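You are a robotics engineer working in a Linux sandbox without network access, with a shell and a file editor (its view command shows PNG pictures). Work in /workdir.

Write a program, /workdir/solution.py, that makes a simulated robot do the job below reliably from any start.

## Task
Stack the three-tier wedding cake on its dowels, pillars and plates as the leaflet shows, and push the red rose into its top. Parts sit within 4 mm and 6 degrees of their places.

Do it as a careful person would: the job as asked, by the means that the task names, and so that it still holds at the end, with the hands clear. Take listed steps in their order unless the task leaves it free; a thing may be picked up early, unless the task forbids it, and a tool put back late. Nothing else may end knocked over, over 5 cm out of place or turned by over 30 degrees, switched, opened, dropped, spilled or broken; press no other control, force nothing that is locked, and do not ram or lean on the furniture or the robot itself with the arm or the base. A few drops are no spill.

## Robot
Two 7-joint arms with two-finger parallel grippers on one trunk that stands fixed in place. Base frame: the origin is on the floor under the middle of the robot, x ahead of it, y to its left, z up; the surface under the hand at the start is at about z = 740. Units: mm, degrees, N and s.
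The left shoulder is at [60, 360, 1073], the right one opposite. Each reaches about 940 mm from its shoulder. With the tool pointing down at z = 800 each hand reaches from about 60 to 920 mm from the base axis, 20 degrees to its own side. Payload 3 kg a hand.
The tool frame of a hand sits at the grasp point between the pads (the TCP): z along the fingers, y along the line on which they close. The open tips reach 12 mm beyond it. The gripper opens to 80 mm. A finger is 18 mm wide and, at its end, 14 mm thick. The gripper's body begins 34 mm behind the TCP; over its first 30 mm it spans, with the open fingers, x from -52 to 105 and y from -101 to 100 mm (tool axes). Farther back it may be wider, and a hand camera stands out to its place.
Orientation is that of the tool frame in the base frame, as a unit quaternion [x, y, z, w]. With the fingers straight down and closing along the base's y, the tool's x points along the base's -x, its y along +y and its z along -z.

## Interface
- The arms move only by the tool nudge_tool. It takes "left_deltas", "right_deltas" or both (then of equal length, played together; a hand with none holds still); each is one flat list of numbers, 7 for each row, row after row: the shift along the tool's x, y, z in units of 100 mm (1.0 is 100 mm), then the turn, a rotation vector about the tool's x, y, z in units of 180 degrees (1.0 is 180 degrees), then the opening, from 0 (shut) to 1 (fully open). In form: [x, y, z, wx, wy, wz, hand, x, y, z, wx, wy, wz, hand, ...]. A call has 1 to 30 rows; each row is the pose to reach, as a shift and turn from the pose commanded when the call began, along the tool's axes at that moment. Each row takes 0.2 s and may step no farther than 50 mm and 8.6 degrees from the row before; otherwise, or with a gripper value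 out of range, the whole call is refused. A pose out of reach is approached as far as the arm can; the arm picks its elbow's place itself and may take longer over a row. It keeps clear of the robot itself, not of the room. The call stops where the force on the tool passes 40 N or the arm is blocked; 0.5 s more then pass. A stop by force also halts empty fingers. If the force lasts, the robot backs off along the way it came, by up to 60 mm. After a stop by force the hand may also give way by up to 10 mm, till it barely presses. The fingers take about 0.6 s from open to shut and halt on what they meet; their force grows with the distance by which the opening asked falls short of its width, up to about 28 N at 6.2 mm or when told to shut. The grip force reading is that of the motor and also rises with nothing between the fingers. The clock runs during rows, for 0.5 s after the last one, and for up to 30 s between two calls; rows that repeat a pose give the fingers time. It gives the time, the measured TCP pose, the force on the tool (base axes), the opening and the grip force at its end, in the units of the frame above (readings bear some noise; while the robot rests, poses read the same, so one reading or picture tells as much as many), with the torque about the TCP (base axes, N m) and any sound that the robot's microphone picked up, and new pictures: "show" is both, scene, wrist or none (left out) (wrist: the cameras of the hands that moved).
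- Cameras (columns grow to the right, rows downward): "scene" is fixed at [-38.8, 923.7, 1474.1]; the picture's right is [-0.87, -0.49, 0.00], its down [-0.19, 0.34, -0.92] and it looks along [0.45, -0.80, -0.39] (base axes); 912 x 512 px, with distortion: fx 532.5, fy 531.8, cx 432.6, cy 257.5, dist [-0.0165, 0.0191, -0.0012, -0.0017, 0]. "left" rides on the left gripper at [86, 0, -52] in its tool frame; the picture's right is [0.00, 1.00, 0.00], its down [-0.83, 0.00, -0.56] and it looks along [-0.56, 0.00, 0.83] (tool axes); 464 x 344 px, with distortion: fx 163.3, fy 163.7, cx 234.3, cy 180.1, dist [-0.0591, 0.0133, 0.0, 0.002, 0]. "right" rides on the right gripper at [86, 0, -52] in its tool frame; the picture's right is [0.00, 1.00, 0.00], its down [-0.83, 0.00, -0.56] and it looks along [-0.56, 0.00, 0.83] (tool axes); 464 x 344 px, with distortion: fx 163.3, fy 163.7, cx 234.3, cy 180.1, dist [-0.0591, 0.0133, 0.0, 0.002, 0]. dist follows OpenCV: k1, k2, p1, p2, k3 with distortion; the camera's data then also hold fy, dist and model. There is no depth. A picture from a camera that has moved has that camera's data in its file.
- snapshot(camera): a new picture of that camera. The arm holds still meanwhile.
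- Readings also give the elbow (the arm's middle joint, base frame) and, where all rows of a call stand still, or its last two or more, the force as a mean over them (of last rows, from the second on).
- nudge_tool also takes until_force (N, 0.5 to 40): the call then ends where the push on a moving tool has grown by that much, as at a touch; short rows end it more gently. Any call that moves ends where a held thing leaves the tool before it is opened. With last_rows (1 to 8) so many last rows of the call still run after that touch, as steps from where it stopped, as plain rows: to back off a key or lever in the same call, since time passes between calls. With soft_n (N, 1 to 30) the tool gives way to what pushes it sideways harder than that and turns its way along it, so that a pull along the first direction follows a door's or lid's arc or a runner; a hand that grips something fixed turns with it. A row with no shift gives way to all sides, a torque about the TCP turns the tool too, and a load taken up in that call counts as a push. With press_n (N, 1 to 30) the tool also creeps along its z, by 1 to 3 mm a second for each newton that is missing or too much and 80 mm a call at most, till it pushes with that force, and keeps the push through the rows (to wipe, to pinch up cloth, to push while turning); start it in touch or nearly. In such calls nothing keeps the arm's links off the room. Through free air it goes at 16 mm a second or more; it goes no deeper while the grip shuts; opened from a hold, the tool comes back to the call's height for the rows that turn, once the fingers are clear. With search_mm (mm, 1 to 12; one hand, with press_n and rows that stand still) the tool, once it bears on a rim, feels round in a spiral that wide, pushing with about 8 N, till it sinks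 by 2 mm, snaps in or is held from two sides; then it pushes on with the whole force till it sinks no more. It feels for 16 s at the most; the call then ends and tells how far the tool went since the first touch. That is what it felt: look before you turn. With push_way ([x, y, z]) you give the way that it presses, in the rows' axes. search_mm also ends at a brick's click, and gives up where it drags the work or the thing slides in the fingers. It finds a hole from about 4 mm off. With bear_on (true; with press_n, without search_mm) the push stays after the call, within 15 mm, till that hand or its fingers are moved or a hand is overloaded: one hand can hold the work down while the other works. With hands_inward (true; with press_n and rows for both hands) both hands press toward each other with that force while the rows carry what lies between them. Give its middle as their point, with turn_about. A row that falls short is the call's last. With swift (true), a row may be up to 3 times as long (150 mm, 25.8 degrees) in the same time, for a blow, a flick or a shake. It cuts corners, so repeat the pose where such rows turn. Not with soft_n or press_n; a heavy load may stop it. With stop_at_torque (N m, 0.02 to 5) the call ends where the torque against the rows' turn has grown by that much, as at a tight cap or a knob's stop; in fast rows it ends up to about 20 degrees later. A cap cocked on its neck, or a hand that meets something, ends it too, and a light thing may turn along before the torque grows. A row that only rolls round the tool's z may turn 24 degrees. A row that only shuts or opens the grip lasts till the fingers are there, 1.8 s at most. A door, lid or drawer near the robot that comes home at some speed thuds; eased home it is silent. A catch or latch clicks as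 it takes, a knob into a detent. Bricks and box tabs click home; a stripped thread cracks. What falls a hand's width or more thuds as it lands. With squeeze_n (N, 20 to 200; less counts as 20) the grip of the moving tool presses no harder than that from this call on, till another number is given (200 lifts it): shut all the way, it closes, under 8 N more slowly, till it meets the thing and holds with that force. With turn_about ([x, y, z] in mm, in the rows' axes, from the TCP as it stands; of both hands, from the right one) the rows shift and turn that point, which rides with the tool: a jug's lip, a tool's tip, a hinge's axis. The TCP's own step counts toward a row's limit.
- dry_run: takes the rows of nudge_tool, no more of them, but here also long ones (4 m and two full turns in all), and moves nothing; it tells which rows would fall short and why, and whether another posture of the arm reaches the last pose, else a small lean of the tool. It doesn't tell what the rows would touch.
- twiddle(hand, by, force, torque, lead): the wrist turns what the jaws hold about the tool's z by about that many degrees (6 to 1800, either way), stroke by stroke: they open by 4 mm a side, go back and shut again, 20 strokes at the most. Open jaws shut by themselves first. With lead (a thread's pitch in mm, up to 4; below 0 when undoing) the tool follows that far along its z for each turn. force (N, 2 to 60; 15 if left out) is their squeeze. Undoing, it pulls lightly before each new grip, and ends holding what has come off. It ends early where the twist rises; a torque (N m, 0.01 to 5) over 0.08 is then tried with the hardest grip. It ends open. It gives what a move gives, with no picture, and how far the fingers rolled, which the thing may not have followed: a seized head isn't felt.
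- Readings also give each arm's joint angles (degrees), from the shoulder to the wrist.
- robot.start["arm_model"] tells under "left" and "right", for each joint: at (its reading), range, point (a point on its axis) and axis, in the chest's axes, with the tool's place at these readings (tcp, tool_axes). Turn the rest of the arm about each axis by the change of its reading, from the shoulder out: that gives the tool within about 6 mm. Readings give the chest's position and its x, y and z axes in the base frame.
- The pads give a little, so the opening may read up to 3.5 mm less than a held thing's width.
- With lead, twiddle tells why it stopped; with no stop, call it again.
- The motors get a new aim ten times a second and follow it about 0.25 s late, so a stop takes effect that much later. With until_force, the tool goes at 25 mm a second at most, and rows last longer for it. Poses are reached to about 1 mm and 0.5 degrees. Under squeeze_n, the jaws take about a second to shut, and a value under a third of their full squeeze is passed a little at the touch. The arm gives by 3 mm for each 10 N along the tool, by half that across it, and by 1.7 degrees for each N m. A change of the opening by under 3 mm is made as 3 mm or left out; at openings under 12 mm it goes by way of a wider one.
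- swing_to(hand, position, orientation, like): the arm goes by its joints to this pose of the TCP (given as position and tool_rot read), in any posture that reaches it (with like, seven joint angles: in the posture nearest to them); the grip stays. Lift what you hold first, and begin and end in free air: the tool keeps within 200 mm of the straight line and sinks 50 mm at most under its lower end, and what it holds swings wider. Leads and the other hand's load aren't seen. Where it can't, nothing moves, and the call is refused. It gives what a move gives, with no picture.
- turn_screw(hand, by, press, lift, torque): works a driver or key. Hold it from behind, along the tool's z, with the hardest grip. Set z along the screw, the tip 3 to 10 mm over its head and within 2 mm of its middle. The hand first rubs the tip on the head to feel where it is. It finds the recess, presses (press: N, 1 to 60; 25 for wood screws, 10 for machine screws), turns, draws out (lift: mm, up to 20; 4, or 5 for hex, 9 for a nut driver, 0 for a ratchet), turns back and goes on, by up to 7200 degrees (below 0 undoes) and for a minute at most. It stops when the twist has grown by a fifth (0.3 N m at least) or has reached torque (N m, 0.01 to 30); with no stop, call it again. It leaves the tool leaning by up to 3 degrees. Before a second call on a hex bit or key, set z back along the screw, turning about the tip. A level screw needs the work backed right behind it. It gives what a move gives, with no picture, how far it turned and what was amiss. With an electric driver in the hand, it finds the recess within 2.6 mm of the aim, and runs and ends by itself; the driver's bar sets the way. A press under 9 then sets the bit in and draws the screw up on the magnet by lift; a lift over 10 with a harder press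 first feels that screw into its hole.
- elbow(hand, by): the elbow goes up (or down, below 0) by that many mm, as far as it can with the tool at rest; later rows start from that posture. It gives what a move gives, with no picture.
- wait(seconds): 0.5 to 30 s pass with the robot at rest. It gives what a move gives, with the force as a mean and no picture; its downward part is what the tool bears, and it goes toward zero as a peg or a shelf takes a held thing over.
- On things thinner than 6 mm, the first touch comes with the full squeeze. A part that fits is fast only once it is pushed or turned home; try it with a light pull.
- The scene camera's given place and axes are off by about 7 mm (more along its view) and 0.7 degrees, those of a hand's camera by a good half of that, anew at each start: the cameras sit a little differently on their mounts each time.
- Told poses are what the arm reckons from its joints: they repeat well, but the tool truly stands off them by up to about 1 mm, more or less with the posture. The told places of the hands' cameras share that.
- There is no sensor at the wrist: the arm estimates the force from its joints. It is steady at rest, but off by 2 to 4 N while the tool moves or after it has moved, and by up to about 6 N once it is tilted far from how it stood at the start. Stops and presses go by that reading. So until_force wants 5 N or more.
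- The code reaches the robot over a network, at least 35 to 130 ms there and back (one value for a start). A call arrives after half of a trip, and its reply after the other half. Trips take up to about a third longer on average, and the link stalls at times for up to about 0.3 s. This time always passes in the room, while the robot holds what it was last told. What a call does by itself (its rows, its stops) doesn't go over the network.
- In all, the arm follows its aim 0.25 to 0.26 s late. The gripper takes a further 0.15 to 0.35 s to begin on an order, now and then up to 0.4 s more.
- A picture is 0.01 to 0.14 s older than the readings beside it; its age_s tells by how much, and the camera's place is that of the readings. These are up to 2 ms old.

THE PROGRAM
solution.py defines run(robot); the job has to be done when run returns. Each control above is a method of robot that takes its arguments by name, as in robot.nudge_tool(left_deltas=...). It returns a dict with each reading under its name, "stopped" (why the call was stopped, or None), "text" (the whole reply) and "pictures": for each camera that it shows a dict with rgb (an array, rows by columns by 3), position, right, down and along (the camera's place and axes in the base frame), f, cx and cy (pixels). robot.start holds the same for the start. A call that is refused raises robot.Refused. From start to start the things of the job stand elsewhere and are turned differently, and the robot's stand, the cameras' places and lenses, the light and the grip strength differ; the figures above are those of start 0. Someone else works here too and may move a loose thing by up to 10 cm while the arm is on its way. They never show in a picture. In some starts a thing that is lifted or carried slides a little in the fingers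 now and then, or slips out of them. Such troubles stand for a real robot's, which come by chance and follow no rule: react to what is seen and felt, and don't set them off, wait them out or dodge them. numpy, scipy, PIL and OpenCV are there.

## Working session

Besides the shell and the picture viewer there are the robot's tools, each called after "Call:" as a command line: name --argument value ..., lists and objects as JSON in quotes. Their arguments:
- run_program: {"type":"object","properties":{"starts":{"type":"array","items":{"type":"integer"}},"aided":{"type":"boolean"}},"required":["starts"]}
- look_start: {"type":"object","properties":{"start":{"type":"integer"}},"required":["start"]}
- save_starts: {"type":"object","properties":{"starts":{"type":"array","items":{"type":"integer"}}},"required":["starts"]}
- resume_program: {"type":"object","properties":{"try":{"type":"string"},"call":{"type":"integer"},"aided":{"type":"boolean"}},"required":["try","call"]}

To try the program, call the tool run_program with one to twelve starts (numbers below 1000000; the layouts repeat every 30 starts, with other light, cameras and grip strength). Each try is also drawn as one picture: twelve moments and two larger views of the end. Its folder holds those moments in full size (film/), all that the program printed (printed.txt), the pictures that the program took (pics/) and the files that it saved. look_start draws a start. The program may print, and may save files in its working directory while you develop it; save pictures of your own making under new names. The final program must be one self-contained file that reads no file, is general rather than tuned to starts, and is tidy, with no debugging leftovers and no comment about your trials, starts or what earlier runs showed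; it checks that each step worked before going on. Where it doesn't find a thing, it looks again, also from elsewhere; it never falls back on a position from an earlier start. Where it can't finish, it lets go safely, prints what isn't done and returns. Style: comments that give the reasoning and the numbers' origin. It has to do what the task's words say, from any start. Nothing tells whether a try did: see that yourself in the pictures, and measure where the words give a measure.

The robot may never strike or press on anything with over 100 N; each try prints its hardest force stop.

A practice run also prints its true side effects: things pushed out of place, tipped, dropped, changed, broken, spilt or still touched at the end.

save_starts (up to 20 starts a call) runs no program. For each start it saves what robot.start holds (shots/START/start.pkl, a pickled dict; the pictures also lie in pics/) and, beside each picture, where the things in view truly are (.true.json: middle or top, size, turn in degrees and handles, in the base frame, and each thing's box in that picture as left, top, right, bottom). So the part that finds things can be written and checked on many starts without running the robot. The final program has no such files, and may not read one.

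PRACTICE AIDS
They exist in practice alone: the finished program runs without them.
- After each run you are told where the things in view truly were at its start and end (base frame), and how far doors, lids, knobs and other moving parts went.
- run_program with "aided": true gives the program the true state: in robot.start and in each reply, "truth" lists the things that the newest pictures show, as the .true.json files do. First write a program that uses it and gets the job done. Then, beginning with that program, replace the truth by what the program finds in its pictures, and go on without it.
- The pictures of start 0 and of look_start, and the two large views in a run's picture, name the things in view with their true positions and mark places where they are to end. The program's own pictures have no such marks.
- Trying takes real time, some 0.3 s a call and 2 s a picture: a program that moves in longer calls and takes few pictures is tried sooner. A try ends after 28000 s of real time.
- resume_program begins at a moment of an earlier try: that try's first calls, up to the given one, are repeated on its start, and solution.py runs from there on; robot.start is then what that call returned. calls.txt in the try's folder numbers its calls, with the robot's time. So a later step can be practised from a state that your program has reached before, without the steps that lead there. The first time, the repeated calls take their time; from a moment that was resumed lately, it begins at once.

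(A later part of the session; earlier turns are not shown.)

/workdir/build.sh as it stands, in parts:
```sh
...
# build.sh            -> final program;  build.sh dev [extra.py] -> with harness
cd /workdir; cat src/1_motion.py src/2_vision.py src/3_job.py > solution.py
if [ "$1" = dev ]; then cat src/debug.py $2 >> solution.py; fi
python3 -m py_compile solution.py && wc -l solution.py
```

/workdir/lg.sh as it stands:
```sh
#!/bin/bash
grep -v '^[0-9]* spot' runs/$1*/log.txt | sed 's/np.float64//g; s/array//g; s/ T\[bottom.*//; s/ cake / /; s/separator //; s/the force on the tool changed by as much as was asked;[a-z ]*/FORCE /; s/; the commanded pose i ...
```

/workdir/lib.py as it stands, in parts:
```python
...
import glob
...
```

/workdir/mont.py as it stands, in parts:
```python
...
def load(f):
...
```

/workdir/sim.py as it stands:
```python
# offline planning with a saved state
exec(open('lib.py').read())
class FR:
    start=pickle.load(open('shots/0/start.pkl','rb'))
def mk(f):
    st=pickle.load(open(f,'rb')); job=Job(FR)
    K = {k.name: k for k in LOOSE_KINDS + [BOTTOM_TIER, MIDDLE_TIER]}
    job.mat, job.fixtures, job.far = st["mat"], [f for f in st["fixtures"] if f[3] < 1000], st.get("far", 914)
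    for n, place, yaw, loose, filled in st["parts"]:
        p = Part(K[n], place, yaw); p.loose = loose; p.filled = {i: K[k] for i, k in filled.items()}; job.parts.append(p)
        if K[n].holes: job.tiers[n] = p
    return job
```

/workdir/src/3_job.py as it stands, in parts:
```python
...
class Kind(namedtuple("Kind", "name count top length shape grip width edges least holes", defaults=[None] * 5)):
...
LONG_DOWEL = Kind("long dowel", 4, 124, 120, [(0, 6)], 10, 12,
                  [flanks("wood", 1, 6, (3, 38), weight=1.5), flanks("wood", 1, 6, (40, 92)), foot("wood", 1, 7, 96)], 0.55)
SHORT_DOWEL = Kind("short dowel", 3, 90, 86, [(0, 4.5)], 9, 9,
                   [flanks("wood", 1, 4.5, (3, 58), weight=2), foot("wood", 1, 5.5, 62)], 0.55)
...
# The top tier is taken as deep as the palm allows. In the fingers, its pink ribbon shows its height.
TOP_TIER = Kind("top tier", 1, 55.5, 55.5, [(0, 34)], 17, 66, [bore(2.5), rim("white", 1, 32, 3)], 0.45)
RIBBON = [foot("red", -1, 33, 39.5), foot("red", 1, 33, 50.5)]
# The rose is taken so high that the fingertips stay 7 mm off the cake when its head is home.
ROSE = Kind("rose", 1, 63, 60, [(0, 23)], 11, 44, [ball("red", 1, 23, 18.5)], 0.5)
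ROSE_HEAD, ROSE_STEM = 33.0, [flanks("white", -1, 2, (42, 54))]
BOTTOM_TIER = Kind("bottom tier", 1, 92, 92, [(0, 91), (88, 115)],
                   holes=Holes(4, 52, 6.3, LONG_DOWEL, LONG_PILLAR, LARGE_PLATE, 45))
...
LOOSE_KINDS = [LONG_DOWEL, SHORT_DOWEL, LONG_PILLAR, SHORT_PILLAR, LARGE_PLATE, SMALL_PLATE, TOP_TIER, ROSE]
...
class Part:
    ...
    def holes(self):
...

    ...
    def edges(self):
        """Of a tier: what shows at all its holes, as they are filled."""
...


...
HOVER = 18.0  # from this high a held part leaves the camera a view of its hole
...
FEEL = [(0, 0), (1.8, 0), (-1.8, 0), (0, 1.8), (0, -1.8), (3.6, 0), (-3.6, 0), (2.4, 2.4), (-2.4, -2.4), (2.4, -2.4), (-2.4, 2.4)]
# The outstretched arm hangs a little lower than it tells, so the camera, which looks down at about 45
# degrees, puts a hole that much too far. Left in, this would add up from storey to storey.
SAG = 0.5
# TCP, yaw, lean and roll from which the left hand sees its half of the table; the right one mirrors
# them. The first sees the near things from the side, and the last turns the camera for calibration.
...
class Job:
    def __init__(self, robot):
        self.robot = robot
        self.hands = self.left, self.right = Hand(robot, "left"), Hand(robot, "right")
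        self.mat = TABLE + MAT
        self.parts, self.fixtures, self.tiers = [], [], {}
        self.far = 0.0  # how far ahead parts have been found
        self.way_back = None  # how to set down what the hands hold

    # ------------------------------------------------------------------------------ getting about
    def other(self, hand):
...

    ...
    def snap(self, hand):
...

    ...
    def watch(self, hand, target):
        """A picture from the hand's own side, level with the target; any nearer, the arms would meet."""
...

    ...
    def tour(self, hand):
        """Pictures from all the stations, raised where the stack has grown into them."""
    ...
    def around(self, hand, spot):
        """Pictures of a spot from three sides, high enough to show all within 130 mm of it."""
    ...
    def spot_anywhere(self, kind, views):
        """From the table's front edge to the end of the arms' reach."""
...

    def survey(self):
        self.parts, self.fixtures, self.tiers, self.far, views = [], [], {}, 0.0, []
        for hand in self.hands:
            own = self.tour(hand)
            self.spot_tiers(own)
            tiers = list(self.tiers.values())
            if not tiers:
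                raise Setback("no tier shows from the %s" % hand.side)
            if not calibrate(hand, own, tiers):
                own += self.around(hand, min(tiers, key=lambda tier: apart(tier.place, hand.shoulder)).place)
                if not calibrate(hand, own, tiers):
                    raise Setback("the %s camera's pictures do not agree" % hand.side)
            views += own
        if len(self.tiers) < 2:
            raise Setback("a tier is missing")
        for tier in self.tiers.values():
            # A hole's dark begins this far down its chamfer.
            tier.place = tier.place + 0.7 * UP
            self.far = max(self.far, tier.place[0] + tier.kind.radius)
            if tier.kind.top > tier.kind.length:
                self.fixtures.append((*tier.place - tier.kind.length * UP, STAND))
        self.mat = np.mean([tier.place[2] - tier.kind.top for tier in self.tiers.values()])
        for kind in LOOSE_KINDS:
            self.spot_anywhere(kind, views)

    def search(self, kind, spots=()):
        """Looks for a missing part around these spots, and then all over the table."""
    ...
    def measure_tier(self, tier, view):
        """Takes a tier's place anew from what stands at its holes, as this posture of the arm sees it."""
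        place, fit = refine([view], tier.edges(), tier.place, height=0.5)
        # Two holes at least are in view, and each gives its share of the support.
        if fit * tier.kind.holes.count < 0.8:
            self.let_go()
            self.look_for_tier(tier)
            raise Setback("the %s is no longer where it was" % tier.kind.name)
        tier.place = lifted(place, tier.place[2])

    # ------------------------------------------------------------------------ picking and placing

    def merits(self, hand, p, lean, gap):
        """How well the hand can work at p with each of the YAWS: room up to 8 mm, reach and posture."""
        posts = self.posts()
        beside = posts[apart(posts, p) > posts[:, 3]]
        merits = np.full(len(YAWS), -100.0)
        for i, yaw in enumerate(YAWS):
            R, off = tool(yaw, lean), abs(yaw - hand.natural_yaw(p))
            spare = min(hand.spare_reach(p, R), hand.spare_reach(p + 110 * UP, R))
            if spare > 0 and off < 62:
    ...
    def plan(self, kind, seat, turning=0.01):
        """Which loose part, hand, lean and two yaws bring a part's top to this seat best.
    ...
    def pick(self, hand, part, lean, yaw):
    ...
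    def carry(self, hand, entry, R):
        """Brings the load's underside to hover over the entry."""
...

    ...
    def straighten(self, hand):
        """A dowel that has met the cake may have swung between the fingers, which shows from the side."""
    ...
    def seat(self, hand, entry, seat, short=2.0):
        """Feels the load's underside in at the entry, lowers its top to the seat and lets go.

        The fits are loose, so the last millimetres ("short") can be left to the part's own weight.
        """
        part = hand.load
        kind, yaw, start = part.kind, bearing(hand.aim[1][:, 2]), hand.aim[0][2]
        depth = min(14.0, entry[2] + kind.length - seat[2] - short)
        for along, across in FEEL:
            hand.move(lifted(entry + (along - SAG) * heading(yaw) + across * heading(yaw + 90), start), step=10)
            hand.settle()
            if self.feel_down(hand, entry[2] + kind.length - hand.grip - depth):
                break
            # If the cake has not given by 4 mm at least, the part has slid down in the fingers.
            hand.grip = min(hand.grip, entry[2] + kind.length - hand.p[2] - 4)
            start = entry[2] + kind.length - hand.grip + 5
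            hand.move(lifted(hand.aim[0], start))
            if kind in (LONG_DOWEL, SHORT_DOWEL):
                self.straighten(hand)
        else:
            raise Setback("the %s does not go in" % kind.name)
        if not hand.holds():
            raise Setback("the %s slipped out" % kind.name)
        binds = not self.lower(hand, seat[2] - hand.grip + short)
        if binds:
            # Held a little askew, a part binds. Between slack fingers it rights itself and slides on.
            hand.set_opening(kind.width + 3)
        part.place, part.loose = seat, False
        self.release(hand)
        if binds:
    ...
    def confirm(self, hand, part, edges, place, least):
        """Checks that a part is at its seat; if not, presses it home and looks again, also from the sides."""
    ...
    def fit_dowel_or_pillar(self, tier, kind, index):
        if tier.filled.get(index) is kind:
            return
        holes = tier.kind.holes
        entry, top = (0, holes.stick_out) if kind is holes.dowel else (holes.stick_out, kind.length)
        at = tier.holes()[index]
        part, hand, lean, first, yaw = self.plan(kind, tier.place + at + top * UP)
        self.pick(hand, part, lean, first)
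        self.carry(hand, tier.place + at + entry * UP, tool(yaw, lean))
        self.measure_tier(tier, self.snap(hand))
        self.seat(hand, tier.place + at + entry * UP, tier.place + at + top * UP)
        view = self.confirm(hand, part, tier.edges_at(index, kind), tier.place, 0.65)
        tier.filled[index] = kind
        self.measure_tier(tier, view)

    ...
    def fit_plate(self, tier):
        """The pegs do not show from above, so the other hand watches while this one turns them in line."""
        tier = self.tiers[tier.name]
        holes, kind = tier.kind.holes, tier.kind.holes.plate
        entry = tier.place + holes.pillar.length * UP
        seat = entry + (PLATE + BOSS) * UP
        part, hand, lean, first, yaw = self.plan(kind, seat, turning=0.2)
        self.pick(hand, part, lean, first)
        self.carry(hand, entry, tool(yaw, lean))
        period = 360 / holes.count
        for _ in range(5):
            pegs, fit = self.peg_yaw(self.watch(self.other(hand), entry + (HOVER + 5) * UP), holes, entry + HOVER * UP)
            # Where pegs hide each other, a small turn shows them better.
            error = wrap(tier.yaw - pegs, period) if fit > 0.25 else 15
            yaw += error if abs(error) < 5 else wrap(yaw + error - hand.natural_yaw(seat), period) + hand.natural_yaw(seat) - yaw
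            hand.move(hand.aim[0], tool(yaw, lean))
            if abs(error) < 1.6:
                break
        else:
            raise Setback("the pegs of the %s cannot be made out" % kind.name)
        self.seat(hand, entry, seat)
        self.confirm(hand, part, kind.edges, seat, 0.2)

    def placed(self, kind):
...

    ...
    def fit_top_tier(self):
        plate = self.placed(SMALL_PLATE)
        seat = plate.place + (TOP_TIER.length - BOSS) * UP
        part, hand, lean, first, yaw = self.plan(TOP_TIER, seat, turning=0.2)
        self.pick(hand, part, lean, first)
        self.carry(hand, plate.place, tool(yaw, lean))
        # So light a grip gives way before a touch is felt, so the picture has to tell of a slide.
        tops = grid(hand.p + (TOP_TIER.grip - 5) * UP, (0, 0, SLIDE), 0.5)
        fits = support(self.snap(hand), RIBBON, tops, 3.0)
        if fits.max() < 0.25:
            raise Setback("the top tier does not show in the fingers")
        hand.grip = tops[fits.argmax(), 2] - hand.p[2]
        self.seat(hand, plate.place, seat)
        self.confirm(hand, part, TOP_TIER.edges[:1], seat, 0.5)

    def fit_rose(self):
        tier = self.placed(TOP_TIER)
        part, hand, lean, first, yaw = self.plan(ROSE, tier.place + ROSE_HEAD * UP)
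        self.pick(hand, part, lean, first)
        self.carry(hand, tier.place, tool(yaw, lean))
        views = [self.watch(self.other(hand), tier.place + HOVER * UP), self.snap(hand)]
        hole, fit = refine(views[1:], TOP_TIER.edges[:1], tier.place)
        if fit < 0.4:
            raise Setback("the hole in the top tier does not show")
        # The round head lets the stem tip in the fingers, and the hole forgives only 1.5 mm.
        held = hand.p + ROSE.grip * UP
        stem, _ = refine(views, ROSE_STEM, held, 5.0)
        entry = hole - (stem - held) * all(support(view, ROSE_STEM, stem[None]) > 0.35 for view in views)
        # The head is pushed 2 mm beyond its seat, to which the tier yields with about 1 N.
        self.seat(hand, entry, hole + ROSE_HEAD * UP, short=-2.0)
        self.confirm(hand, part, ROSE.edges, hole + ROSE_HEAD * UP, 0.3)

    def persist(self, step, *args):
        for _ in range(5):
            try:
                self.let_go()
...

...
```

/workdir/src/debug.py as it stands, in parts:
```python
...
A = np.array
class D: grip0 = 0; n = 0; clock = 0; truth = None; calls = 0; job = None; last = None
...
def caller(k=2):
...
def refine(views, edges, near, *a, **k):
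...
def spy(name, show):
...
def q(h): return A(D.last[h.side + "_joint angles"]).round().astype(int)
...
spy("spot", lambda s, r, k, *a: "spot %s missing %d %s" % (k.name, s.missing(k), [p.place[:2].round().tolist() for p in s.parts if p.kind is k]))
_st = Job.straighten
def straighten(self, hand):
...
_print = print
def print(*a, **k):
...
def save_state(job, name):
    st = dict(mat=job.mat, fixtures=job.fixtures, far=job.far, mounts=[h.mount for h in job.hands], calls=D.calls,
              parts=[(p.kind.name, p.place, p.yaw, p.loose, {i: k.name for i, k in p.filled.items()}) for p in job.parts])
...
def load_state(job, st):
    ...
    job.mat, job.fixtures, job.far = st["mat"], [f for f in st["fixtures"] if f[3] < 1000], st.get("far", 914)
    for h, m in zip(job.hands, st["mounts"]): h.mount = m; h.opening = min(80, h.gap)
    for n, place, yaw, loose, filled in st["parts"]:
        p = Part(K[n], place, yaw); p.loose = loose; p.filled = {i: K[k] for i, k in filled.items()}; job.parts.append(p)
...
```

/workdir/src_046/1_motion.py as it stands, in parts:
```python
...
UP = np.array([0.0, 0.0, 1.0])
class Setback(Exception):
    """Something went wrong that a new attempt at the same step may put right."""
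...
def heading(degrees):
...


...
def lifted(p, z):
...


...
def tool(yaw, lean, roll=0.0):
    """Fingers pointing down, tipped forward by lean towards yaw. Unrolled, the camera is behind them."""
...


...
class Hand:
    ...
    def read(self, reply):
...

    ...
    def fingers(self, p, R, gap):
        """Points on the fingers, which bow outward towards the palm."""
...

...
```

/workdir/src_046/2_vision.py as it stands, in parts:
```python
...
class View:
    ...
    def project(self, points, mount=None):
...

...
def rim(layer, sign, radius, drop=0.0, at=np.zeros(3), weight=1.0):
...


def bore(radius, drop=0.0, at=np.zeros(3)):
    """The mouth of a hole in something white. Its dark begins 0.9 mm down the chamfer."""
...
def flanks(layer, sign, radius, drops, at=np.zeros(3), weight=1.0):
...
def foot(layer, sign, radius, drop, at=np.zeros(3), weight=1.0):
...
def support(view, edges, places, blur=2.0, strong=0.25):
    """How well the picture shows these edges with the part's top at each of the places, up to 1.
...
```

Call:
run_program --starts '[52,53,54,55]' --aided true

```text
start 52: the program ran to its end; ended at 969 s after 664 calls; force stops 0; side effects: none; picture: runs/048_start52/film.png
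truly, at the start (base frame, mm): bottom cake tier middle [795.0, 50.0, 796.0], turned -90.0 degrees; long cake dowel middle [630.0, -115.0, 814.0], turned -90.0 degrees; long cake pillar middle [697.0, -115.0, 780.0], turned -90.0 degrees; long cake dowel middle [630.0, -163.0, 814.0], turned -90.0 degrees; long cake pillar middle [697.0, -177.0, 780.0], turned -90.0 degrees; long cake dowel middle [630.0, -211.0, 814.0], turned -90.0 degrees; long cake pillar middle [697.0, -239.0, 780.0], turned -90.0 degrees; long cake dowel middle [630.0, -259.0, 814.0], turned -90.0 degrees; long cake pillar middle [697.0, -301.0, 780.0], turned -90.0 degrees; large separator plate middle [830.0, -255.0, 765.0], turned -90.0 degrees; middle cake tier middle [700.0, 320.0, 808.0], turned -90.0 degrees; short cake dowel middle [780.0, -115.0, 797.0], turned -90.0 degrees; short cake pillar middle [630.0, 110.0, 772.0], turned -90.0 degrees; short cake dowel middle [830.0, -115.0, 797.0], turned -90.0 degrees; short cake pillar middle [630.0, 50.0, 772.0], turned -90.0 degrees; short cake dowel middle [880.0, -115.0, 797.0], turned -90.0 degrees
truly, at the end (base frame, mm): bottom cake tier middle [795.0, 50.0, 796.0], turned -90.0 degrees; long cake pillar middle [833.0, 14.0, 872.0], turned -90.0 degrees; long cake pillar middle [833.0, 87.0, 872.0], turned -75.0 degrees; long cake pillar middle [759.0, 14.0, 872.0], turned -66.0 degrees; long cake pillar middle [759.0, 87.0, 872.0], turned -91.0 degrees; large separator plate middle [796.0, 51.0, 906.0], turned -90.0 degrees; middle cake tier middle [797.0, 51.0, 943.0], turned -92.0 degrees; short cake pillar middle [832.0, 50.0, 1001.0], turned -81.0 degrees; short cake pillar middle [780.0, 22.0, 1001.0], turned -80.0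 degrees; short cake pillar middle [782.0, 80.0, 1001.0], turned -83.0 degrees; small separator plate middle [797.0, 51.0, 1028.0], turned -92.0 degrees; top cake tier middle [797.0, 50.0, 1056.0], turned -90.0 degrees; large red sugar rose middle [797.0, 51.0, 1087.0], turned -69.0 degrees
Done: survey of the table
Done: long dowels
Done: long pillars
Done: large plate
Done: middle tier
Done: short dowels
Done: short pillars
Done: small plate
Done: top tier
Done: rose

start 53: the program ran to its end; ended at 962 s after 669 calls; force stops 0; side effects: none; picture: runs/048_start53/film.png
truly, at the start (base frame, mm): bottom cake tier middle [795.0, 50.0, 796.0], turned -90.0 degrees; long cake dowel middle [630.0, -115.0, 814.0], turned -90.0 degrees; long cake pillar middle [697.0, -115.0, 780.0], turned -90.0 degrees; long cake dowel middle [630.0, -163.0, 814.0], turned -90.0 degrees; long cake pillar middle [697.0, -177.0, 780.0], turned -90.0 degrees; long cake dowel middle [630.0, -211.0, 814.0], turned -90.0 degrees; long cake pillar middle [697.0, -239.0, 780.0], turned -90.0 degrees; long cake dowel middle [630.0, -259.0, 814.0], turned -90.0 degrees; long cake pillar middle [697.0, -301.0, 780.0], turned -90.0 degrees; large separator plate middle [830.0, -255.0, 765.0], turned -90.0 degrees; middle cake tier middle [700.0, 320.0, 808.0], turned -90.0 degrees; short cake dowel middle [780.0, -115.0, 797.0], turned -90.0 degrees; short cake pillar middle [630.0, 110.0, 772.0], turned -90.0 degrees; short cake dowel middle [830.0, -115.0, 797.0], turned -90.0 degrees; short cake pillar middle [630.0, 50.0, 772.0], turned -90.0 degrees; short cake dowel middle [880.0, -115.0, 797.0], turned -90.0 degrees
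truly, at the end (base frame, mm): bottom cake tier middle [795.0, 50.0, 796.0], turned -90.0 degrees; long cake pillar middle [833.0, 13.0, 872.0], turned -90.0 degrees; long cake pillar middle [833.0, 87.0, 872.0], turned -75.0 degrees; long cake pillar middle [759.0, 13.0, 872.0], turned -68.0 degrees; long cake pillar middle [759.0, 87.0, 872.0], turned -86.0 degrees; large separator plate middle [797.0, 50.0, 906.0], turned -90.0 degrees; middle cake tier middle [797.0, 51.0, 943.0], turned -90.0 degrees; short cake pillar middle [831.0, 51.0, 1001.0], turned -90.0 degrees; short cake pillar middle [781.0, 21.0, 1001.0], turned -80.0 degrees; short cake pillar middle [779.0, 80.0, 1001.0], turned -82.0 degrees; small separator plate middle [797.0, 51.0, 1028.0], turned -88.0 degrees; top cake tier middle [798.0, 50.0, 1056.0], turned -92.0 degrees; large red sugar rose middle [797.0, 51.0, 1087.0], turned -69.0 degrees
Done: survey of the table
Done: long dowels
Done: long pillars
Done: large plate
Done: middle tier
Done: short dowels
Done: short pillars
Done: small plate
Done: top tier
Done: rose

start 54: the program ran to its end; ended at 926 s after 654 calls; force stops 0; side effects: none; picture: runs/048_start54/film.png
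truly, at the start (base frame, mm): bottom cake tier middle [795.0, 50.0, 796.0], turned -90.0 degrees; long cake dowel middle [630.0, -115.0, 814.0], turned -90.0 degrees; long cake pillar middle [697.0, -115.0, 780.0], turned -90.0 degrees; long cake dowel middle [630.0, -163.0, 814.0], turned -90.0 degrees; long cake pillar middle [697.0, -177.0, 780.0], turned -90.0 degrees; long cake dowel middle [630.0, -211.0, 814.0], turned -90.0 degrees; long cake pillar middle [697.0, -239.0, 780.0], turned -90.0 degrees; long cake dowel middle [630.0, -259.0, 814.0], turned -90.0 degrees; long cake pillar middle [697.0, -301.0, 780.0], turned -90.0 degrees; large separator plate middle [830.0, -255.0, 765.0], turned -90.0 degrees; middle cake tier middle [700.0, 320.0, 808.0], turned -90.0 degrees; short cake dowel middle [780.0, -115.0, 797.0], turned -90.0 degrees; short cake pillar middle [630.0, 110.0, 772.0], turned -90.0 degrees; short cake dowel middle [830.0, -115.0, 797.0], turned -90.0 degrees; short cake pillar middle [630.0, 50.0, 772.0], turned -90.0 degrees; short cake dowel middle [880.0, -115.0, 797.0], turned -90.0 degrees
truly, at the end (base frame, mm): bottom cake tier middle [795.0, 50.0, 796.0], turned -90.0 degrees; long cake pillar middle [833.0, 14.0, 872.0], turned -90.0 degrees; long cake pillar middle [833.0, 87.0, 872.0], turned -75.0 degrees; long cake pillar middle [759.0, 14.0, 872.0], turned -69.0 degrees; long cake pillar middle [759.0, 87.0, 872.0], turned -84.0 degrees; large separator plate middle [797.0, 51.0, 906.0], turned -90.0 degrees; middle cake tier middle [797.0, 51.0, 943.0], turned -91.0 degrees; short cake pillar middle [831.0, 50.0, 1001.0], turned -90.0 degrees; short cake pillar middle [780.0, 22.0, 1001.0], turned -82.0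 degrees; short cake pillar middle [781.0, 81.0, 1001.0], turned -81.0 degrees; small separator plate middle [798.0, 51.0, 1028.0], turned -91.0 degrees; top cake tier middle [798.0, 51.0, 1056.0], turned -91.0 degrees; large red sugar rose middle [798.0, 50.0, 1087.0], turned -68.0 degrees
Done: survey of the table
Done: long dowels
Done: long pillars
Done: large plate
Done: middle tier
Done: short dowels
Done: short pillars
Done: small plate
Done: top tier
Done: rose

start 55: the program ran to its end; ended at 1158 s after 804 calls; force stops 0; side effects: none; picture: runs/048_start55/film.png
truly, at the start (base frame, mm): bottom cake tier middle [795.0, 50.0, 796.0], turned -90.0 degrees; long cake dowel middle [630.0, -115.0, 814.0], turned -90.0 degrees; long cake pillar middle [697.0, -115.0, 780.0], turned -90.0 degrees; long cake dowel middle [630.0, -163.0, 814.0], turned -90.0 degrees; long cake pillar middle [697.0, -177.0, 780.0], turned -90.0 degrees; long cake dowel middle [630.0, -211.0, 814.0], turned -90.0 degrees; long cake pillar middle [697.0, -239.0, 780.0], turned -90.0 degrees; long cake dowel middle [630.0, -259.0, 814.0], turned -90.0 degrees; long cake pillar middle [697.0, -301.0, 780.0], turned -90.0 degrees; large separator plate middle [830.0, -255.0, 765.0], turned -90.0 degrees; middle cake tier middle [700.0, 320.0, 808.0], turned -90.0 degrees; short cake dowel middle [780.0, -115.0, 797.0], turned -90.0 degrees; short cake pillar middle [630.0, 110.0, 772.0], turned -90.0 degrees; short cake dowel middle [830.0, -115.0, 797.0], turned -90.0 degrees; short cake pillar middle [630.0, 50.0, 772.0], turned -90.0 degrees; short cake dowel middle [880.0, -115.0, 797.0], turned -90.0 degrees
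truly, at the end (base frame, mm): bottom cake tier middle [795.0, 50.0, 796.0], turned -90.0 degrees; long cake pillar middle [833.0, 14.0, 872.0], turned -89.0 degrees; long cake pillar middle [833.0, 88.0, 872.0], turned -67.0 degrees; long cake pillar middle [759.0, 14.0, 872.0], turned -67.0 degrees; long cake pillar middle [759.0, 88.0, 872.0], turned -88.0 degrees; large separator plate middle [796.0, 51.0, 906.0], turned -90.0 degrees; middle cake tier middle [797.0, 52.0, 943.0], turned -89.0 degrees; short cake pillar middle [831.0, 52.0, 1001.0], turned -89.0 degrees; short cake pillar middle [780.0, 22.0, 1001.0], turned -81.0 degrees; short cake pillar middle [779.0, 81.0, 1001.0], turned -82.0 degrees; small separator plate middle [796.0, 52.0, 1028.0], turned -89.0 degrees; top cake tier middle [797.0, 52.0, 1056.0], turned -91.0 degrees; large red sugar rose middle [713.0, -294.0, 777.0], turned -80.0 degrees
Done: survey of the table
Done: long dowels
Done: long pillars
Done: large plate
Done: middle tier
Done: short dowels
Done: short pillars
Done: small plate
Done: top tier
Setback: the rose does not go in
Setback: the rose is no longer where it was
Setback: the rose is no longer where it was
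Setback: the right arm fell short
Setback: the right arm fell short
Gave up: five attempts failed. Not done: rose.
```

```bash
cd /workdir; ./lg.sh 048_start55 | sed -n '/Done: top tier/,$p' | cut -c1-150 | head -70; grep rose runs/048_start55/lags.txt
```

```text
887 PRINT Done: top tier call 618
887 plan rose [ 630.  -315.   813.3] right lean 35 yaws 8 30 call 618
896   v98 inspect [ 630.3 -313.9  813.3] d [0.3 1.1 0. ] fit 0.99 
898   v99 pick [ 628.8 -313.4  813.3] d [-1.5  0.5  0. ] fit 0.76 
903   picked gap 43.9 F 29.1 q [  26   29  -15  119  135    4 -127]
910   carried [ 796.1   50.5 1152. ] gap 43.9 F 28.7 q [34 38 -8 64  8 43 -4]
913   v101 fit_rose [ 794.    50.4 1085. ] d [-2.6 -0.4  0. ] fit 1.00 
913   v101 fit_rose [ 797.8   50.1 1163. ] d [ 1.6 -0.4  0. ] fit 0.93 
928   felt at [ 792.1   50.5 1124.3] lag 2.3 goal 1120.0
938   felt at [ 793.7   51.4 1125.9] lag 1.9 goal 1120.0
948   felt at [ 790.2   49.3 1125.8] lag 1.8 goal 1120.0
959   felt at [ 790.3   52.4 1123.9] lag 2.9 goal 1120.0
969   felt at [ 792.8   48.9 1125.4] lag 1.4 goal 1120.0
978   felt at [ 795.1   52.2 1125.5] lag 1.5 goal 1120.0
989   felt at [ 789.1   49.  1123.9] lag 2.9 goal 1120.0
999   felt at [ 793.3   54.2 1125.5] lag 1.5 goal 1120.0
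1011   felt at [ 790.6   47.5 1123.8] lag 2.8 goal 1120.0
1022   felt at [ 795.1   49.9 1123.4] lag 2.4 goal 1120.0
1033   felt at [ 788.2   51.1 1123.5] lag 2.5 goal 1120.0
1034 PRINT Setback: the rose does not go in call 730
1043   stop ['lower'] row 7 (right hand): FORCE [2.2, -0.2, -0.3] [1.0, -1.4, 2.0]
1044   stop ['lower'] row 3 (right hand): FORCE [1.0, 0.4, -0.2] [0.8, 0.3, -0.7]
1044   lower stopped at [ 630.  -314.2  823.2] goal 803.3
1047 plan rose [ 630.3 -313.9  813.3] right lean 35 yaws 8 30 call 736
1055   v103 inspect [ 631.2 -313.2  813.3] d [1.  0.7 0. ] fit 0.08 
1078 PRINT Setback: the rose is no longer where it was call 756
1078 plan rose [ 702.  -273.   813.3] right lean 35 yaws 0 30 call 756
1087   v112 inspect [ 692.3 -280.3  813.3] d [-9.7 -7.3  0. ] fit 0.05 
1111 PRINT Setback: the rose is no longer where it was call 776
1111 plan rose [ 702.  -276.   813.3] right lean 35 yaws 0 30 call 776
1120   v121 inspect [ 692.5 -281.6  813.3] d [-9.5 -5.6  0. ] fit 0.05 
1154   SHORT ['go', 'travel', 'tour'] [(([ 736. ,  -35.7, 1048.1]), ([ -5. , -35.7, -11.9]), (3.8), ([164, -69, -93,  67, -72,  91,  26]))] 
1154 PRINT Setback: the right arm fell short call 802
1154   SHORT ['go', 'travel', 'park'] [(([ 735.4,  -36.9, 1053. ]), ([255.4, 343.1, -27.3]), (25.3), ([164, -69, -92,  67, -72,  91,  26]))] 
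1154 PRINT Setback: the right arm fell short call 803
1154 PRINT Gave up: five attempts failed. Not done: rose. call 803
1158 end cpu 33 calls 804 pics 130
rose right [-0.2 -0.1  0.2  0.3 -0.1  0.2  0.1  0.4 -0.1  1.   2.3]
rose right [0.6 0.  0.4 0.5 1.  1.9]
rose right [0.2 0.3 0.1 0.8 0.9 1.8]
rose right [0.9 0.  0.5 0.4 0.9 1.4 2.9]
rose right [ 0.   0.2 -0.2  0.9  0.4  1.4]
rose right [ 0.1 -0.4  0.2  0.6  0.2  1.5]
rose right [ 0.   0.8 -0.1  0.9  1.2  1.5  2.9]
rose right [ 0.   0.7  0.2 -0.1  0.4  1.5]
rose right [0.1 0.5 0.4 0.4 0.3 1.6 2.8]
rose right [-0.9 -0.8 -0.4 -0.3 -0.3  0.6  2.4]
rose right [-0.1  0.5 -0.1 -0.4  0.   1.2  2.5]
```

```bash
cd /workdir; sed -n '756,758p;800,803p' runs/048_start55/calls.txt | cut -c1-200; cat > t_r.py <<'EOF'
exec(open('sim.py').read())
ims=[]
for run in ('048_start55','046_start38','046_start39'):
    fs=sorted(glob.glob(f'runs/{run}/v*_watch*')+glob.glob(f'runs/{run}/v*_fit_rose*'))[-2:]
    print(fs)
    vs=[load(f) for f in fs]
    o=pickle.load(open(fs[1],'rb'))['o']
    print([(t['name'],t['centre'],t['tilt']) for t in (o['truth'] or []) if 'top' in t['name'] or 'rose' in t['name']])
    row=[]
    for v,h in zip(vs,(55,75)):
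        c=v.project(A([796,51,1085.])).astype(int); box=np.s_[c[1]-h:c[1]+h,c[0]-h:c[0]+h]
        row.append(cv2.resize((v.grey[box]*1.2)[::-1,::-1],(300,300),interpolation=cv2.INTER_CUBIC))
        if h==55: row.append(cv2.resize(((np.nan_to_num(v.layers['red'][box])+.2)*300)[::-1,::-1],(300,300),interpolation=cv2.INTER_CUBIC))
    ims.append(np.hstack(row))
cv2.imwrite('v/a.png',np.vstack(ims).clip(0,255).astype(np.uint8))
EOF
python3 t_r.py
```

```text
756 1078.3 s snapshot
757 1082.1 s nudge_tool
758 1085.2 s nudge_tool
800 1151.0 s nudge_tool
801 1151.0 s snapshot
802 1153.7 s nudge_tool
803 1154.5 s nudge_tool
['runs/048_start55/v100_watch.pkl', 'runs/048_start55/v101_fit_rose.pkl']
[]
['runs/046_start38/v103_fit_rose.pkl', 'runs/046_start38/v104_fit_rose.pkl']
[]
['runs/046_start39/v097_fit_rose.pkl', 'runs/046_start39/v098_fit_rose.pkl']
[]
```

View /workdir/v/a.png

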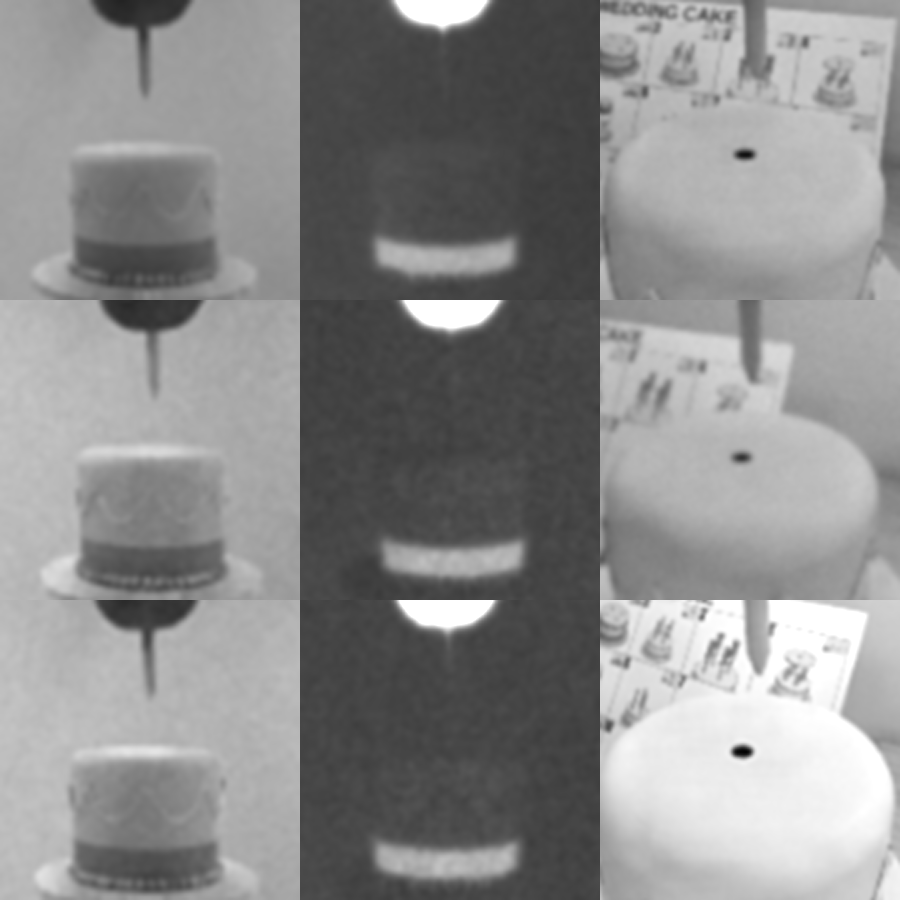

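```bash
cd /workdir; cat > t_r2.py <<'EOF'
exec(open('sim.py').read())
import re
for d in sorted(glob.glob('runs/04[68]_*')):
    fs=sorted(glob.glob(f'{d}/v*_watch*')+glob.glob(f'{d}/v*_fit_rose*'))[-2:]
    vs=[load(f) for f in fs]
    log=open(d+'/log.txt').read()
    hp=vs[1].tcp
    tier=[p for p in pickle.load(open(d+'/state_top_tier.pkl','rb'))['parts'] if p[0]=='top tier'][0][1]
    old,_=refine(vs[1:],TOP_TIER.edges[:1],tier)
    new,_=refine(vs,[bore(2.5),flanks("red",1,33,(42,48))],tier,height=3)
    held=hp+11*UP
    s1,_=refine(vs,ROSE_STEM,held,5.); s2,_=refine(vs,[flanks("white",-1,2,(47,56))],held,5.)
    lags=open(d+'/lags.txt').read().count('rose') if '048' in d else log.split('Done: top tier')[1].count('felt at')+1
    print(d[5:],'old',old[:2],'new',new[:2],'dz %.1f'%(new[2]-tier[2]),'stem',(s1-held)[:2],(s2-held)[:2],'entry old',(old-s1+held-.7*heading(30))[:2],'new',(new-s2+held)[:2],'tries',lags,'fits',[round(float(support(v,[e],new[None])[0]),2) for v,e in zip(vs,[flanks("red",1,33,(42,48)),bore(2.5)])])
EOF
python3 t_r2.py | tr -s ' '; python3 - <<'EOF'
import glob,pickle,numpy as np,re
np.set_printoptions(precision=1,suppress=True)
for d in sorted(glob.glob('/workdir/runs/04[68]_*')):
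    g=lambda s,n:[p for p in pickle.load(open(d+'/state_%s.pkl'%s,'rb'))['parts'] if p[0]==n][0][1][:2]-[795,50]
    log=open(d+'/log.txt').read()
    print(d[-11:],'survey',g('survey_of_the_table','bottom tier'),'afterpillars',g('long_pillars','bottom tier'),'plate seen',g('middle_tier','large plate'),'mid',g('middle_tier','middle tier'),'afterpil',g('short_pillars','middle tier'))
EOF
```

```text
046_start38 old [790.85 49.44] new [792.5 50.59] dz -1.2 stem [ 0.5 -1. ] [ 0.5 -1.15] entry old [789.74 50.09] new [792. 51.74] tries 2 fits [0.65, 1.0]
046_start39 old [794.78 51.63] new [795.63 52.13] dz -0.7 stem [ 0.5 -1.35] [ 0.35 -1.5 ] entry old [793.67 52.63] new [795.28 53.63] tries 1 fits [0.7, 1.0]
046_start40 old [793.78 51.04] new [794.28 51.34] dz -0.3 stem [ 0.5 -1.35] [ 0.5 -1.65] entry old [792.68 52.04] new [793.78 52.99] tries 1 fits [0.67, 1.0]
046_start41 old [795.72 51.95] new [797.22 52.8 ] dz -1.2 stem [ 0.7 -0.5] [ 0.65 -0.5 ] entry old [794.41 52.1 ] new [796.57 53.3 ] tries 1 fits [0.57, 1.0]
046_start42 old [794.81 49.71] new [795.11 49.71] dz -0.2 stem [-0.85 -1.35] [-1. -1.5] entry old [795.05 50.71] new [796.11 51.21] tries 1 fits [0.7, 1.0]
046_start43 old [793.93 47.68] new [794.08 47.83] dz -0.2 stem [-0.2 -0.85] [-0.35 -0.85] entry old [793.53 48.18] new [794.43 48.68] tries 1 fits [0.6, 1.0]
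046_start44 old [793.7 49.99] new [794.9 50.69] dz -0.8 stem [ 0.5 -1. ] [ 0.45 -1.2 ] entry old [792.6 50.64] new [794.45 51.89] tries 1 fits [0.66, 1.0]
046_start45 old [793.48 49.61] new [794.78 50.31] dz -1.0 stem [ 1. -0.35] [ 1. -0.5] entry old [791.87 49.61] new [793.78 50.81] tries 1 fits [0.65, 1.0]
046_start46 old [793.85 50.84] new [794.15 50.99] dz -0.2 stem [-1.65 -1.8 ] [-1.65 -1.8 ] entry old [794.9 52.29] new [795.8 52.79] tries 1 fits [0.64, 1.0]
046_start47 old [793.45 49.86] new [793. 49.56] dz 0.3 stem [-0.2 -1.35] [-0.65 -1.65] entry old [793.04 50.86] new [793.65 51.21] tries 1 fits [0.57, 1.0]
046_start48 old [796.24 49.84] new [796.89 50.34] dz -0.5 stem [-0.35 -1.35] [-0.65 -1.65] entry old [795.98 50.84] new [797.54 51.99] tries 1 fits [0.64, 1.0]
046_start49 old [791.99 50.38] new [793.14 51.03] dz -0.8 stem [ 0.35 -1. ] [ 0.65 -0.85] entry old [791.04 51.03] new [792.49 51.88] tries 2 fits [0.69, 1.0]
048_start52 old [796.76 51.31] new [796.31 51.01] dz 0.3 stem [-0.85 -1.15] [-1. -1.35] entry old [797. 52.11] new [797.31 52.36] tries 1 fits [0.54, 1.0]
048_start53 old [798.06 51.29] new [797.26 50.94] dz 0.5 stem [ 0.7 -1.65] [ 0.2 -2.15] entry old [796.76 52.59] new [797.06 53.09] tries 1 fits [0.61, 1.0]
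048_start54 old [798.17 50.59] new [797.87 50.44] dz 0.2 stem [-1. -1.5] [-1. -1.5] entry old [798.56 51.74] new [798.87 51.94] tries 1 fits [0.68, 1.0]
048_start55 old [794.01 50.42] new [796.16 51.62] dz -1.5 stem [ 1.65 -0.35] [ 1.5 -0.35] entry old [791.75 50.42] new [794.66 51.97] tries 11 fits [0.73, 1.0]
046_start38 survey [-0.4 -0.4] afterpillars [-0.2 -0.1] plate seen [-0.1 -0.8] mid [0.  0.5] afterpil [-1.7  0.4]
046_start39 survey [-0.2  0.2] afterpillars [0.  0.6] plate seen [0.  0.2] mid [0.8 1.4] afterpil [0.6 0.5]
046_start40 survey [ 0.  -0.1] afterpillars [-0.2 -0.1] plate seen [-0.5  0.5] mid [-0.   0.8] afterpil [-2.1  1.8]
046_start41 survey [-0.  -1.3] afterpillars [-0.6 -1.1] plate seen [-0.8 -0.6] mid [0.7 2.6] afterpil [1.2 1.8]
046_start42 survey [-0.8  0.2] afterpillars [0.6 0.4] plate seen [ 0.4 -0.2] mid [ 0.3 -1. ] afterpil [ 1.5 -0.9]
046_start43 survey [-0.2 -0.4] afterpillars [-1.  -0.3] plate seen [-0.2 -0.6] mid [-0.8 -1.2] afterpil [-0.7 -1.5]
046_start44 survey [-0.2 -0.8] afterpillars [ 0.4 -0.3] plate seen [-0.8  0.4] mid [-0.7  0.7] afterpil [0.7 0.3]
046_start45 survey [ 0.3 -1.2] afterpillars [-0.8 -1.9] plate seen [-0.8  0.2] mid [-0.7  1.9] afterpil [0.1 0.6]
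046_start46 survey [ 0.3 -0.6] afterpillars [ 1.4 -0.2] plate seen [-0.1 -0.8] mid [0.2 1.1] afterpil [0.5 0.5]
046_start47 survey [-0.1 -1. ] afterpillars [-0.6 -1. ] plate seen [-1.5 -1. ] mid [-1.1  0.9] afterpil [-1.6 -0.3]
046_start48 survey [ 0.1 -0.5] afterpillars [1.7 0.9] plate seen [ 0.7 -0.4] mid [-0.1 -1.1] afterpil [-0.6 -0.8]
046_start49 survey [-0.7 -0.4] afterpillars [-0.5  0.1] plate seen [-0.5 -0.9] mid [-0.3  0.9] afterpil [-0.2  0.4]
048_start52 survey [-0.5 -0.6] afterpillars [ 1.1 -0.1] plate seen [-0.   0.6] mid [-0.3  1.1] afterpil [3.1 0.7]
048_start53 survey [ 0.6 -0.5] afterpillars [2.2 0.3] plate seen [ 0.9 -0.4] mid [0.2 1.2] afterpil [2.4 0.6]
048_start54 survey [ 0.3 -0.6] afterpillars [0.6 0.5] plate seen [ 0.5 -0.4] mid [-0.3 -0.1] afterpil [1.5 1.1]
048_start55 survey [ 0.1 -0.1] afterpillars [ 0.7 -0.3] plate seen [ 0.5 -0.8] mid [0.2 1.2] afterpil [1.7 0.8]
```

```bash
cd /workdir; python3 - <<'EOF'
p='src/3_job.py'; s=open(p).read()
old=s[s.index("# The outstretched arm hangs a little lower"):s.index("# TCP, yaw, lean and roll from which")]
s=s.replace(old,'''SAG = np.array([0.6, 0.0, 0.0])  # by so much the outstretched arm sets things down beyond its aim
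''')
s=s.replace('''        self.far = 0.0  # how far ahead parts have been found
''','''        self.far = 0.0  # how far ahead parts have been found
        self.axis = None  # the bottom tier's middle, as surveyed
''')
s=s.replace('''        for kind in LOOSE_KINDS:
            self.spot_anywhere(kind, views)

''','''        self.axis = self.tiers[BOTTOM_TIER.name].place
        for kind in LOOSE_KINDS:
            self.spot_anywhere(kind, views)

''')
s=s.replace('''        tier.place = lifted(place, tier.place[2])

''','''        tier.place = lifted(place, tier.place[2])

    def centre(self, tier):
        """Where to aim at a tier of the stack.

        One view is good to 1 mm and the fits are as loose, which would add up from storey to storey.
        So the aim goes halfway to the surveyed axis, unless the stack has been shoved since.
        """
        pull = lifted(self.axis - tier.place, 0)
        return tier.place + 0.5 * pull * (np.linalg.norm(pull) < 4) - SAG

''')
s=s.replace("entry + (along - SAG) * heading(yaw)","entry + along * heading(yaw)")
s=s.replace('''            if kind in (LONG_DOWEL, SHORT_DOWEL):
                self.straighten(hand)
''','''            if kind in (LONG_DOWEL, SHORT_DOWEL):
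                self.straighten(hand)
            elif kind is ROSE:
                entry = self.sight_stem(hand)
''')
s=s.replace('''        self.seat(hand, tier.place + at + entry * UP, tier.place + at + top * UP)
''','''        self.seat(hand, self.centre(tier) + at + entry * UP, self.centre(tier) + at + top * UP)
''')
s=s.replace("entry = tier.place + holes.pillar.length * UP","entry = self.centre(tier) + holes.pillar.length * UP")
old=s[s.index("    def fit_rose(self):"):s.index("    def persist(self")]
s=s.replace(old,'''    def sight_stem(self, hand):
        """Where to aim the rose, whose round head lets the stem tip in the fingers.

        Stem and tier are measured in the same two pictures, so the cameras' errors drop out. The hole
        is seen at too flat an angle to give its distance; the ribbon, seen from the side, gives that.
        """
        tier, held = self.placed(TOP_TIER), hand.p + ROSE.grip * UP
        views = [self.watch(self.other(hand), tier.place + HOVER * UP), self.snap(hand)]
        hole, _ = refine(views, [ROSE_HOLE, RIBBON_FLANKS], tier.place, height=3.0)
        if support(views[1], [ROSE_HOLE], hole[None]) < 0.4:
            raise Setback("the hole in the top tier does not show")
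        tier.place = lifted(hole, tier.place[2])
        stem, _ = refine(views, ROSE_STEM, held, 8.0)
        return tier.place - (stem - held) * all(support(view, ROSE_STEM, stem[None]) > 0.35 for view in views)

    def fit_rose(self):
        tier = self.placed(TOP_TIER)
        part, hand, lean, first, yaw = self.plan(ROSE, tier.place + ROSE_HEAD * UP)
        self.pick(hand, part, lean, first)
        self.carry(hand, tier.place, tool(yaw, lean))
        entry = self.sight_stem(hand)
        # The head is pushed 2 mm beyond its seat, to which the tier yields with about 1 N.
        self.seat(hand, entry, tier.place + ROSE_HEAD * UP, short=-2.0)
        self.confirm(hand, part, ROSE.edges, part.place, 0.3)

''')
s=s.replace('''TOP_TIER = Kind("top tier", 1, 55.5, 55.5, [(0, 34)], 17, 66, [bore(2.5), rim("white", 1, 32, 3)], 0.45)
RIBBON = [foot("red", -1, 33, 39.5), foot("red", 1, 33, 50.5)]
''','''ROSE_HOLE = bore(2.5)
TOP_TIER = Kind("top tier", 1, 55.5, 55.5, [(0, 34)], 17, 66, [ROSE_HOLE, rim("white", 1, 32, 3)], 0.45)
RIBBON, RIBBON_FLANKS = [foot("red", -1, 33, 39.5), foot("red", 1, 33, 50.5)], flanks("red", 1, 33, (42, 48))
''')
s=s.replace("self.confirm(hand, part, TOP_TIER.edges[:1], seat, 0.5)","self.confirm(hand, part, [ROSE_HOLE], seat, 0.5)")
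s=s.replace('[flanks("white", -1, 2, (42, 54))]','[flanks("white", -1, 2, (45, 55))]')
open(p,'w').write(s)
p='src/debug.py'; s=open(p).read()
s=s.replace('''    for h, m in zip(job.hands, st["mounts"])''','''    job.axis = st.get("axis", A([795., 50, 842]))
    for h, m in zip(job.hands, st["mounts"])''')
s=s.replace("st = dict(mat=job.mat,","st = dict(axis=job.axis, mat=job.mat,")
s=s.replace('''_st = Job.straighten''','''def qlog(name):
    f = getattr(Job, name)
    def wrapped(self, hand, *a):
        r = f(self, hand, *a)
        if D.last:
            with open("joints.txt", "a") as o: _print(D.calls, name, caller()[0], hand.side, hand.p.round(), q(hand), file=o)
        return r
    setattr(Job, name, wrapped)
qlog("park"); qlog("look")
spy("sight_stem", lambda s, r, h: "  rose entry %s" % r)
_st = Job.straighten''')
open(p,'w').write(s)
EOF
sed -i 's/^    for n, place, yaw, loose, filled in st\["parts"\]:/    job.axis = st.get("axis", A([795., 50, 842]))\n&/' sim.py
cat > x11.py <<'EOF'
STATE = pickle.load(open('/workdir/runs/048_start55/state_top_tier.pkl', 'rb'))
def exp(job):
    global FEEL
    rose = job.placed(ROSE)
    for k in range(2):
        job.around(job.right, rose.place); job.tour(job.left); job.tour(job.right)
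    FEEL = [(4, 0), (-4, 0), (0, 4)] + FEEL
    job.persist(job.fit_rose)
def CUSTOM(job): return [("exp", exp, job)]
EOF
./build.sh dev x11.py; python3 -c "
import pickle;print(pickle.load(open('/workdir/runs/048_start55/state_top_tier.pkl','rb'))['calls'])"
```

```text
1393 solution.py
618
```

Call:
resume_program --try "048_start55" --call 618 --aided true

```text
start 55: the program ran to its end; ended at 1068 s after 125 calls; force stops 0; side effects: none; picture: runs/049_start55/film.png
truly, at the start (base frame, mm): bottom cake tier middle [795.0, 50.0, 796.0], turned -90.0 degrees; long cake dowel middle [630.0, -115.0, 814.0], turned -90.0 degrees; long cake pillar middle [697.0, -115.0, 780.0], turned -90.0 degrees; long cake dowel middle [630.0, -163.0, 814.0], turned -90.0 degrees; long cake pillar middle [697.0, -177.0, 780.0], turned -90.0 degrees; long cake dowel middle [630.0, -211.0, 814.0], turned -90.0 degrees; long cake pillar middle [697.0, -239.0, 780.0], turned -90.0 degrees; long cake dowel middle [630.0, -259.0, 814.0], turned -90.0 degrees; long cake pillar middle [697.0, -301.0, 780.0], turned -90.0 degrees; large separator plate middle [830.0, -255.0, 765.0], turned -90.0 degrees; middle cake tier middle [700.0, 320.0, 808.0], turned -90.0 degrees; short cake dowel middle [780.0, -115.0, 797.0], turned -90.0 degrees; short cake pillar middle [630.0, 110.0, 772.0], turned -90.0 degrees; short cake dowel middle [830.0, -115.0, 797.0], turned -90.0 degrees; short cake pillar middle [630.0, 50.0, 772.0], turned -90.0 degrees; short cake dowel middle [880.0, -115.0, 797.0], turned -90.0 degrees
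truly, at the end (base frame, mm): bottom cake tier middle [795.0, 50.0, 796.0], turned -90.0 degrees; long cake pillar middle [833.0, 14.0, 872.0], turned -89.0 degrees; long cake pillar middle [833.0, 88.0, 872.0], turned -67.0 degrees; long cake pillar middle [759.0, 14.0, 872.0], turned -67.0 degrees; long cake pillar middle [759.0, 88.0, 872.0], turned -88.0 degrees; large separator plate middle [796.0, 51.0, 906.0], turned -90.0 degrees; middle cake tier middle [797.0, 52.0, 943.0], turned -89.0 degrees; short cake pillar middle [830.0, 52.0, 1001.0], turned -89.0 degrees; short cake pillar middle [780.0, 22.0, 1001.0], turned -81.0 degrees; short cake pillar middle [779.0, 81.0, 1001.0], turned -82.0 degrees; small separator plate middle [797.0, 52.0, 1028.0], turned -89.0 degrees; top cake tier middle [797.0, 51.0, 1056.0], turned -90.0 degrees; large red sugar rose middle [797.0, 51.0, 1087.0], turned -68.0 degrees
Done: exp
```

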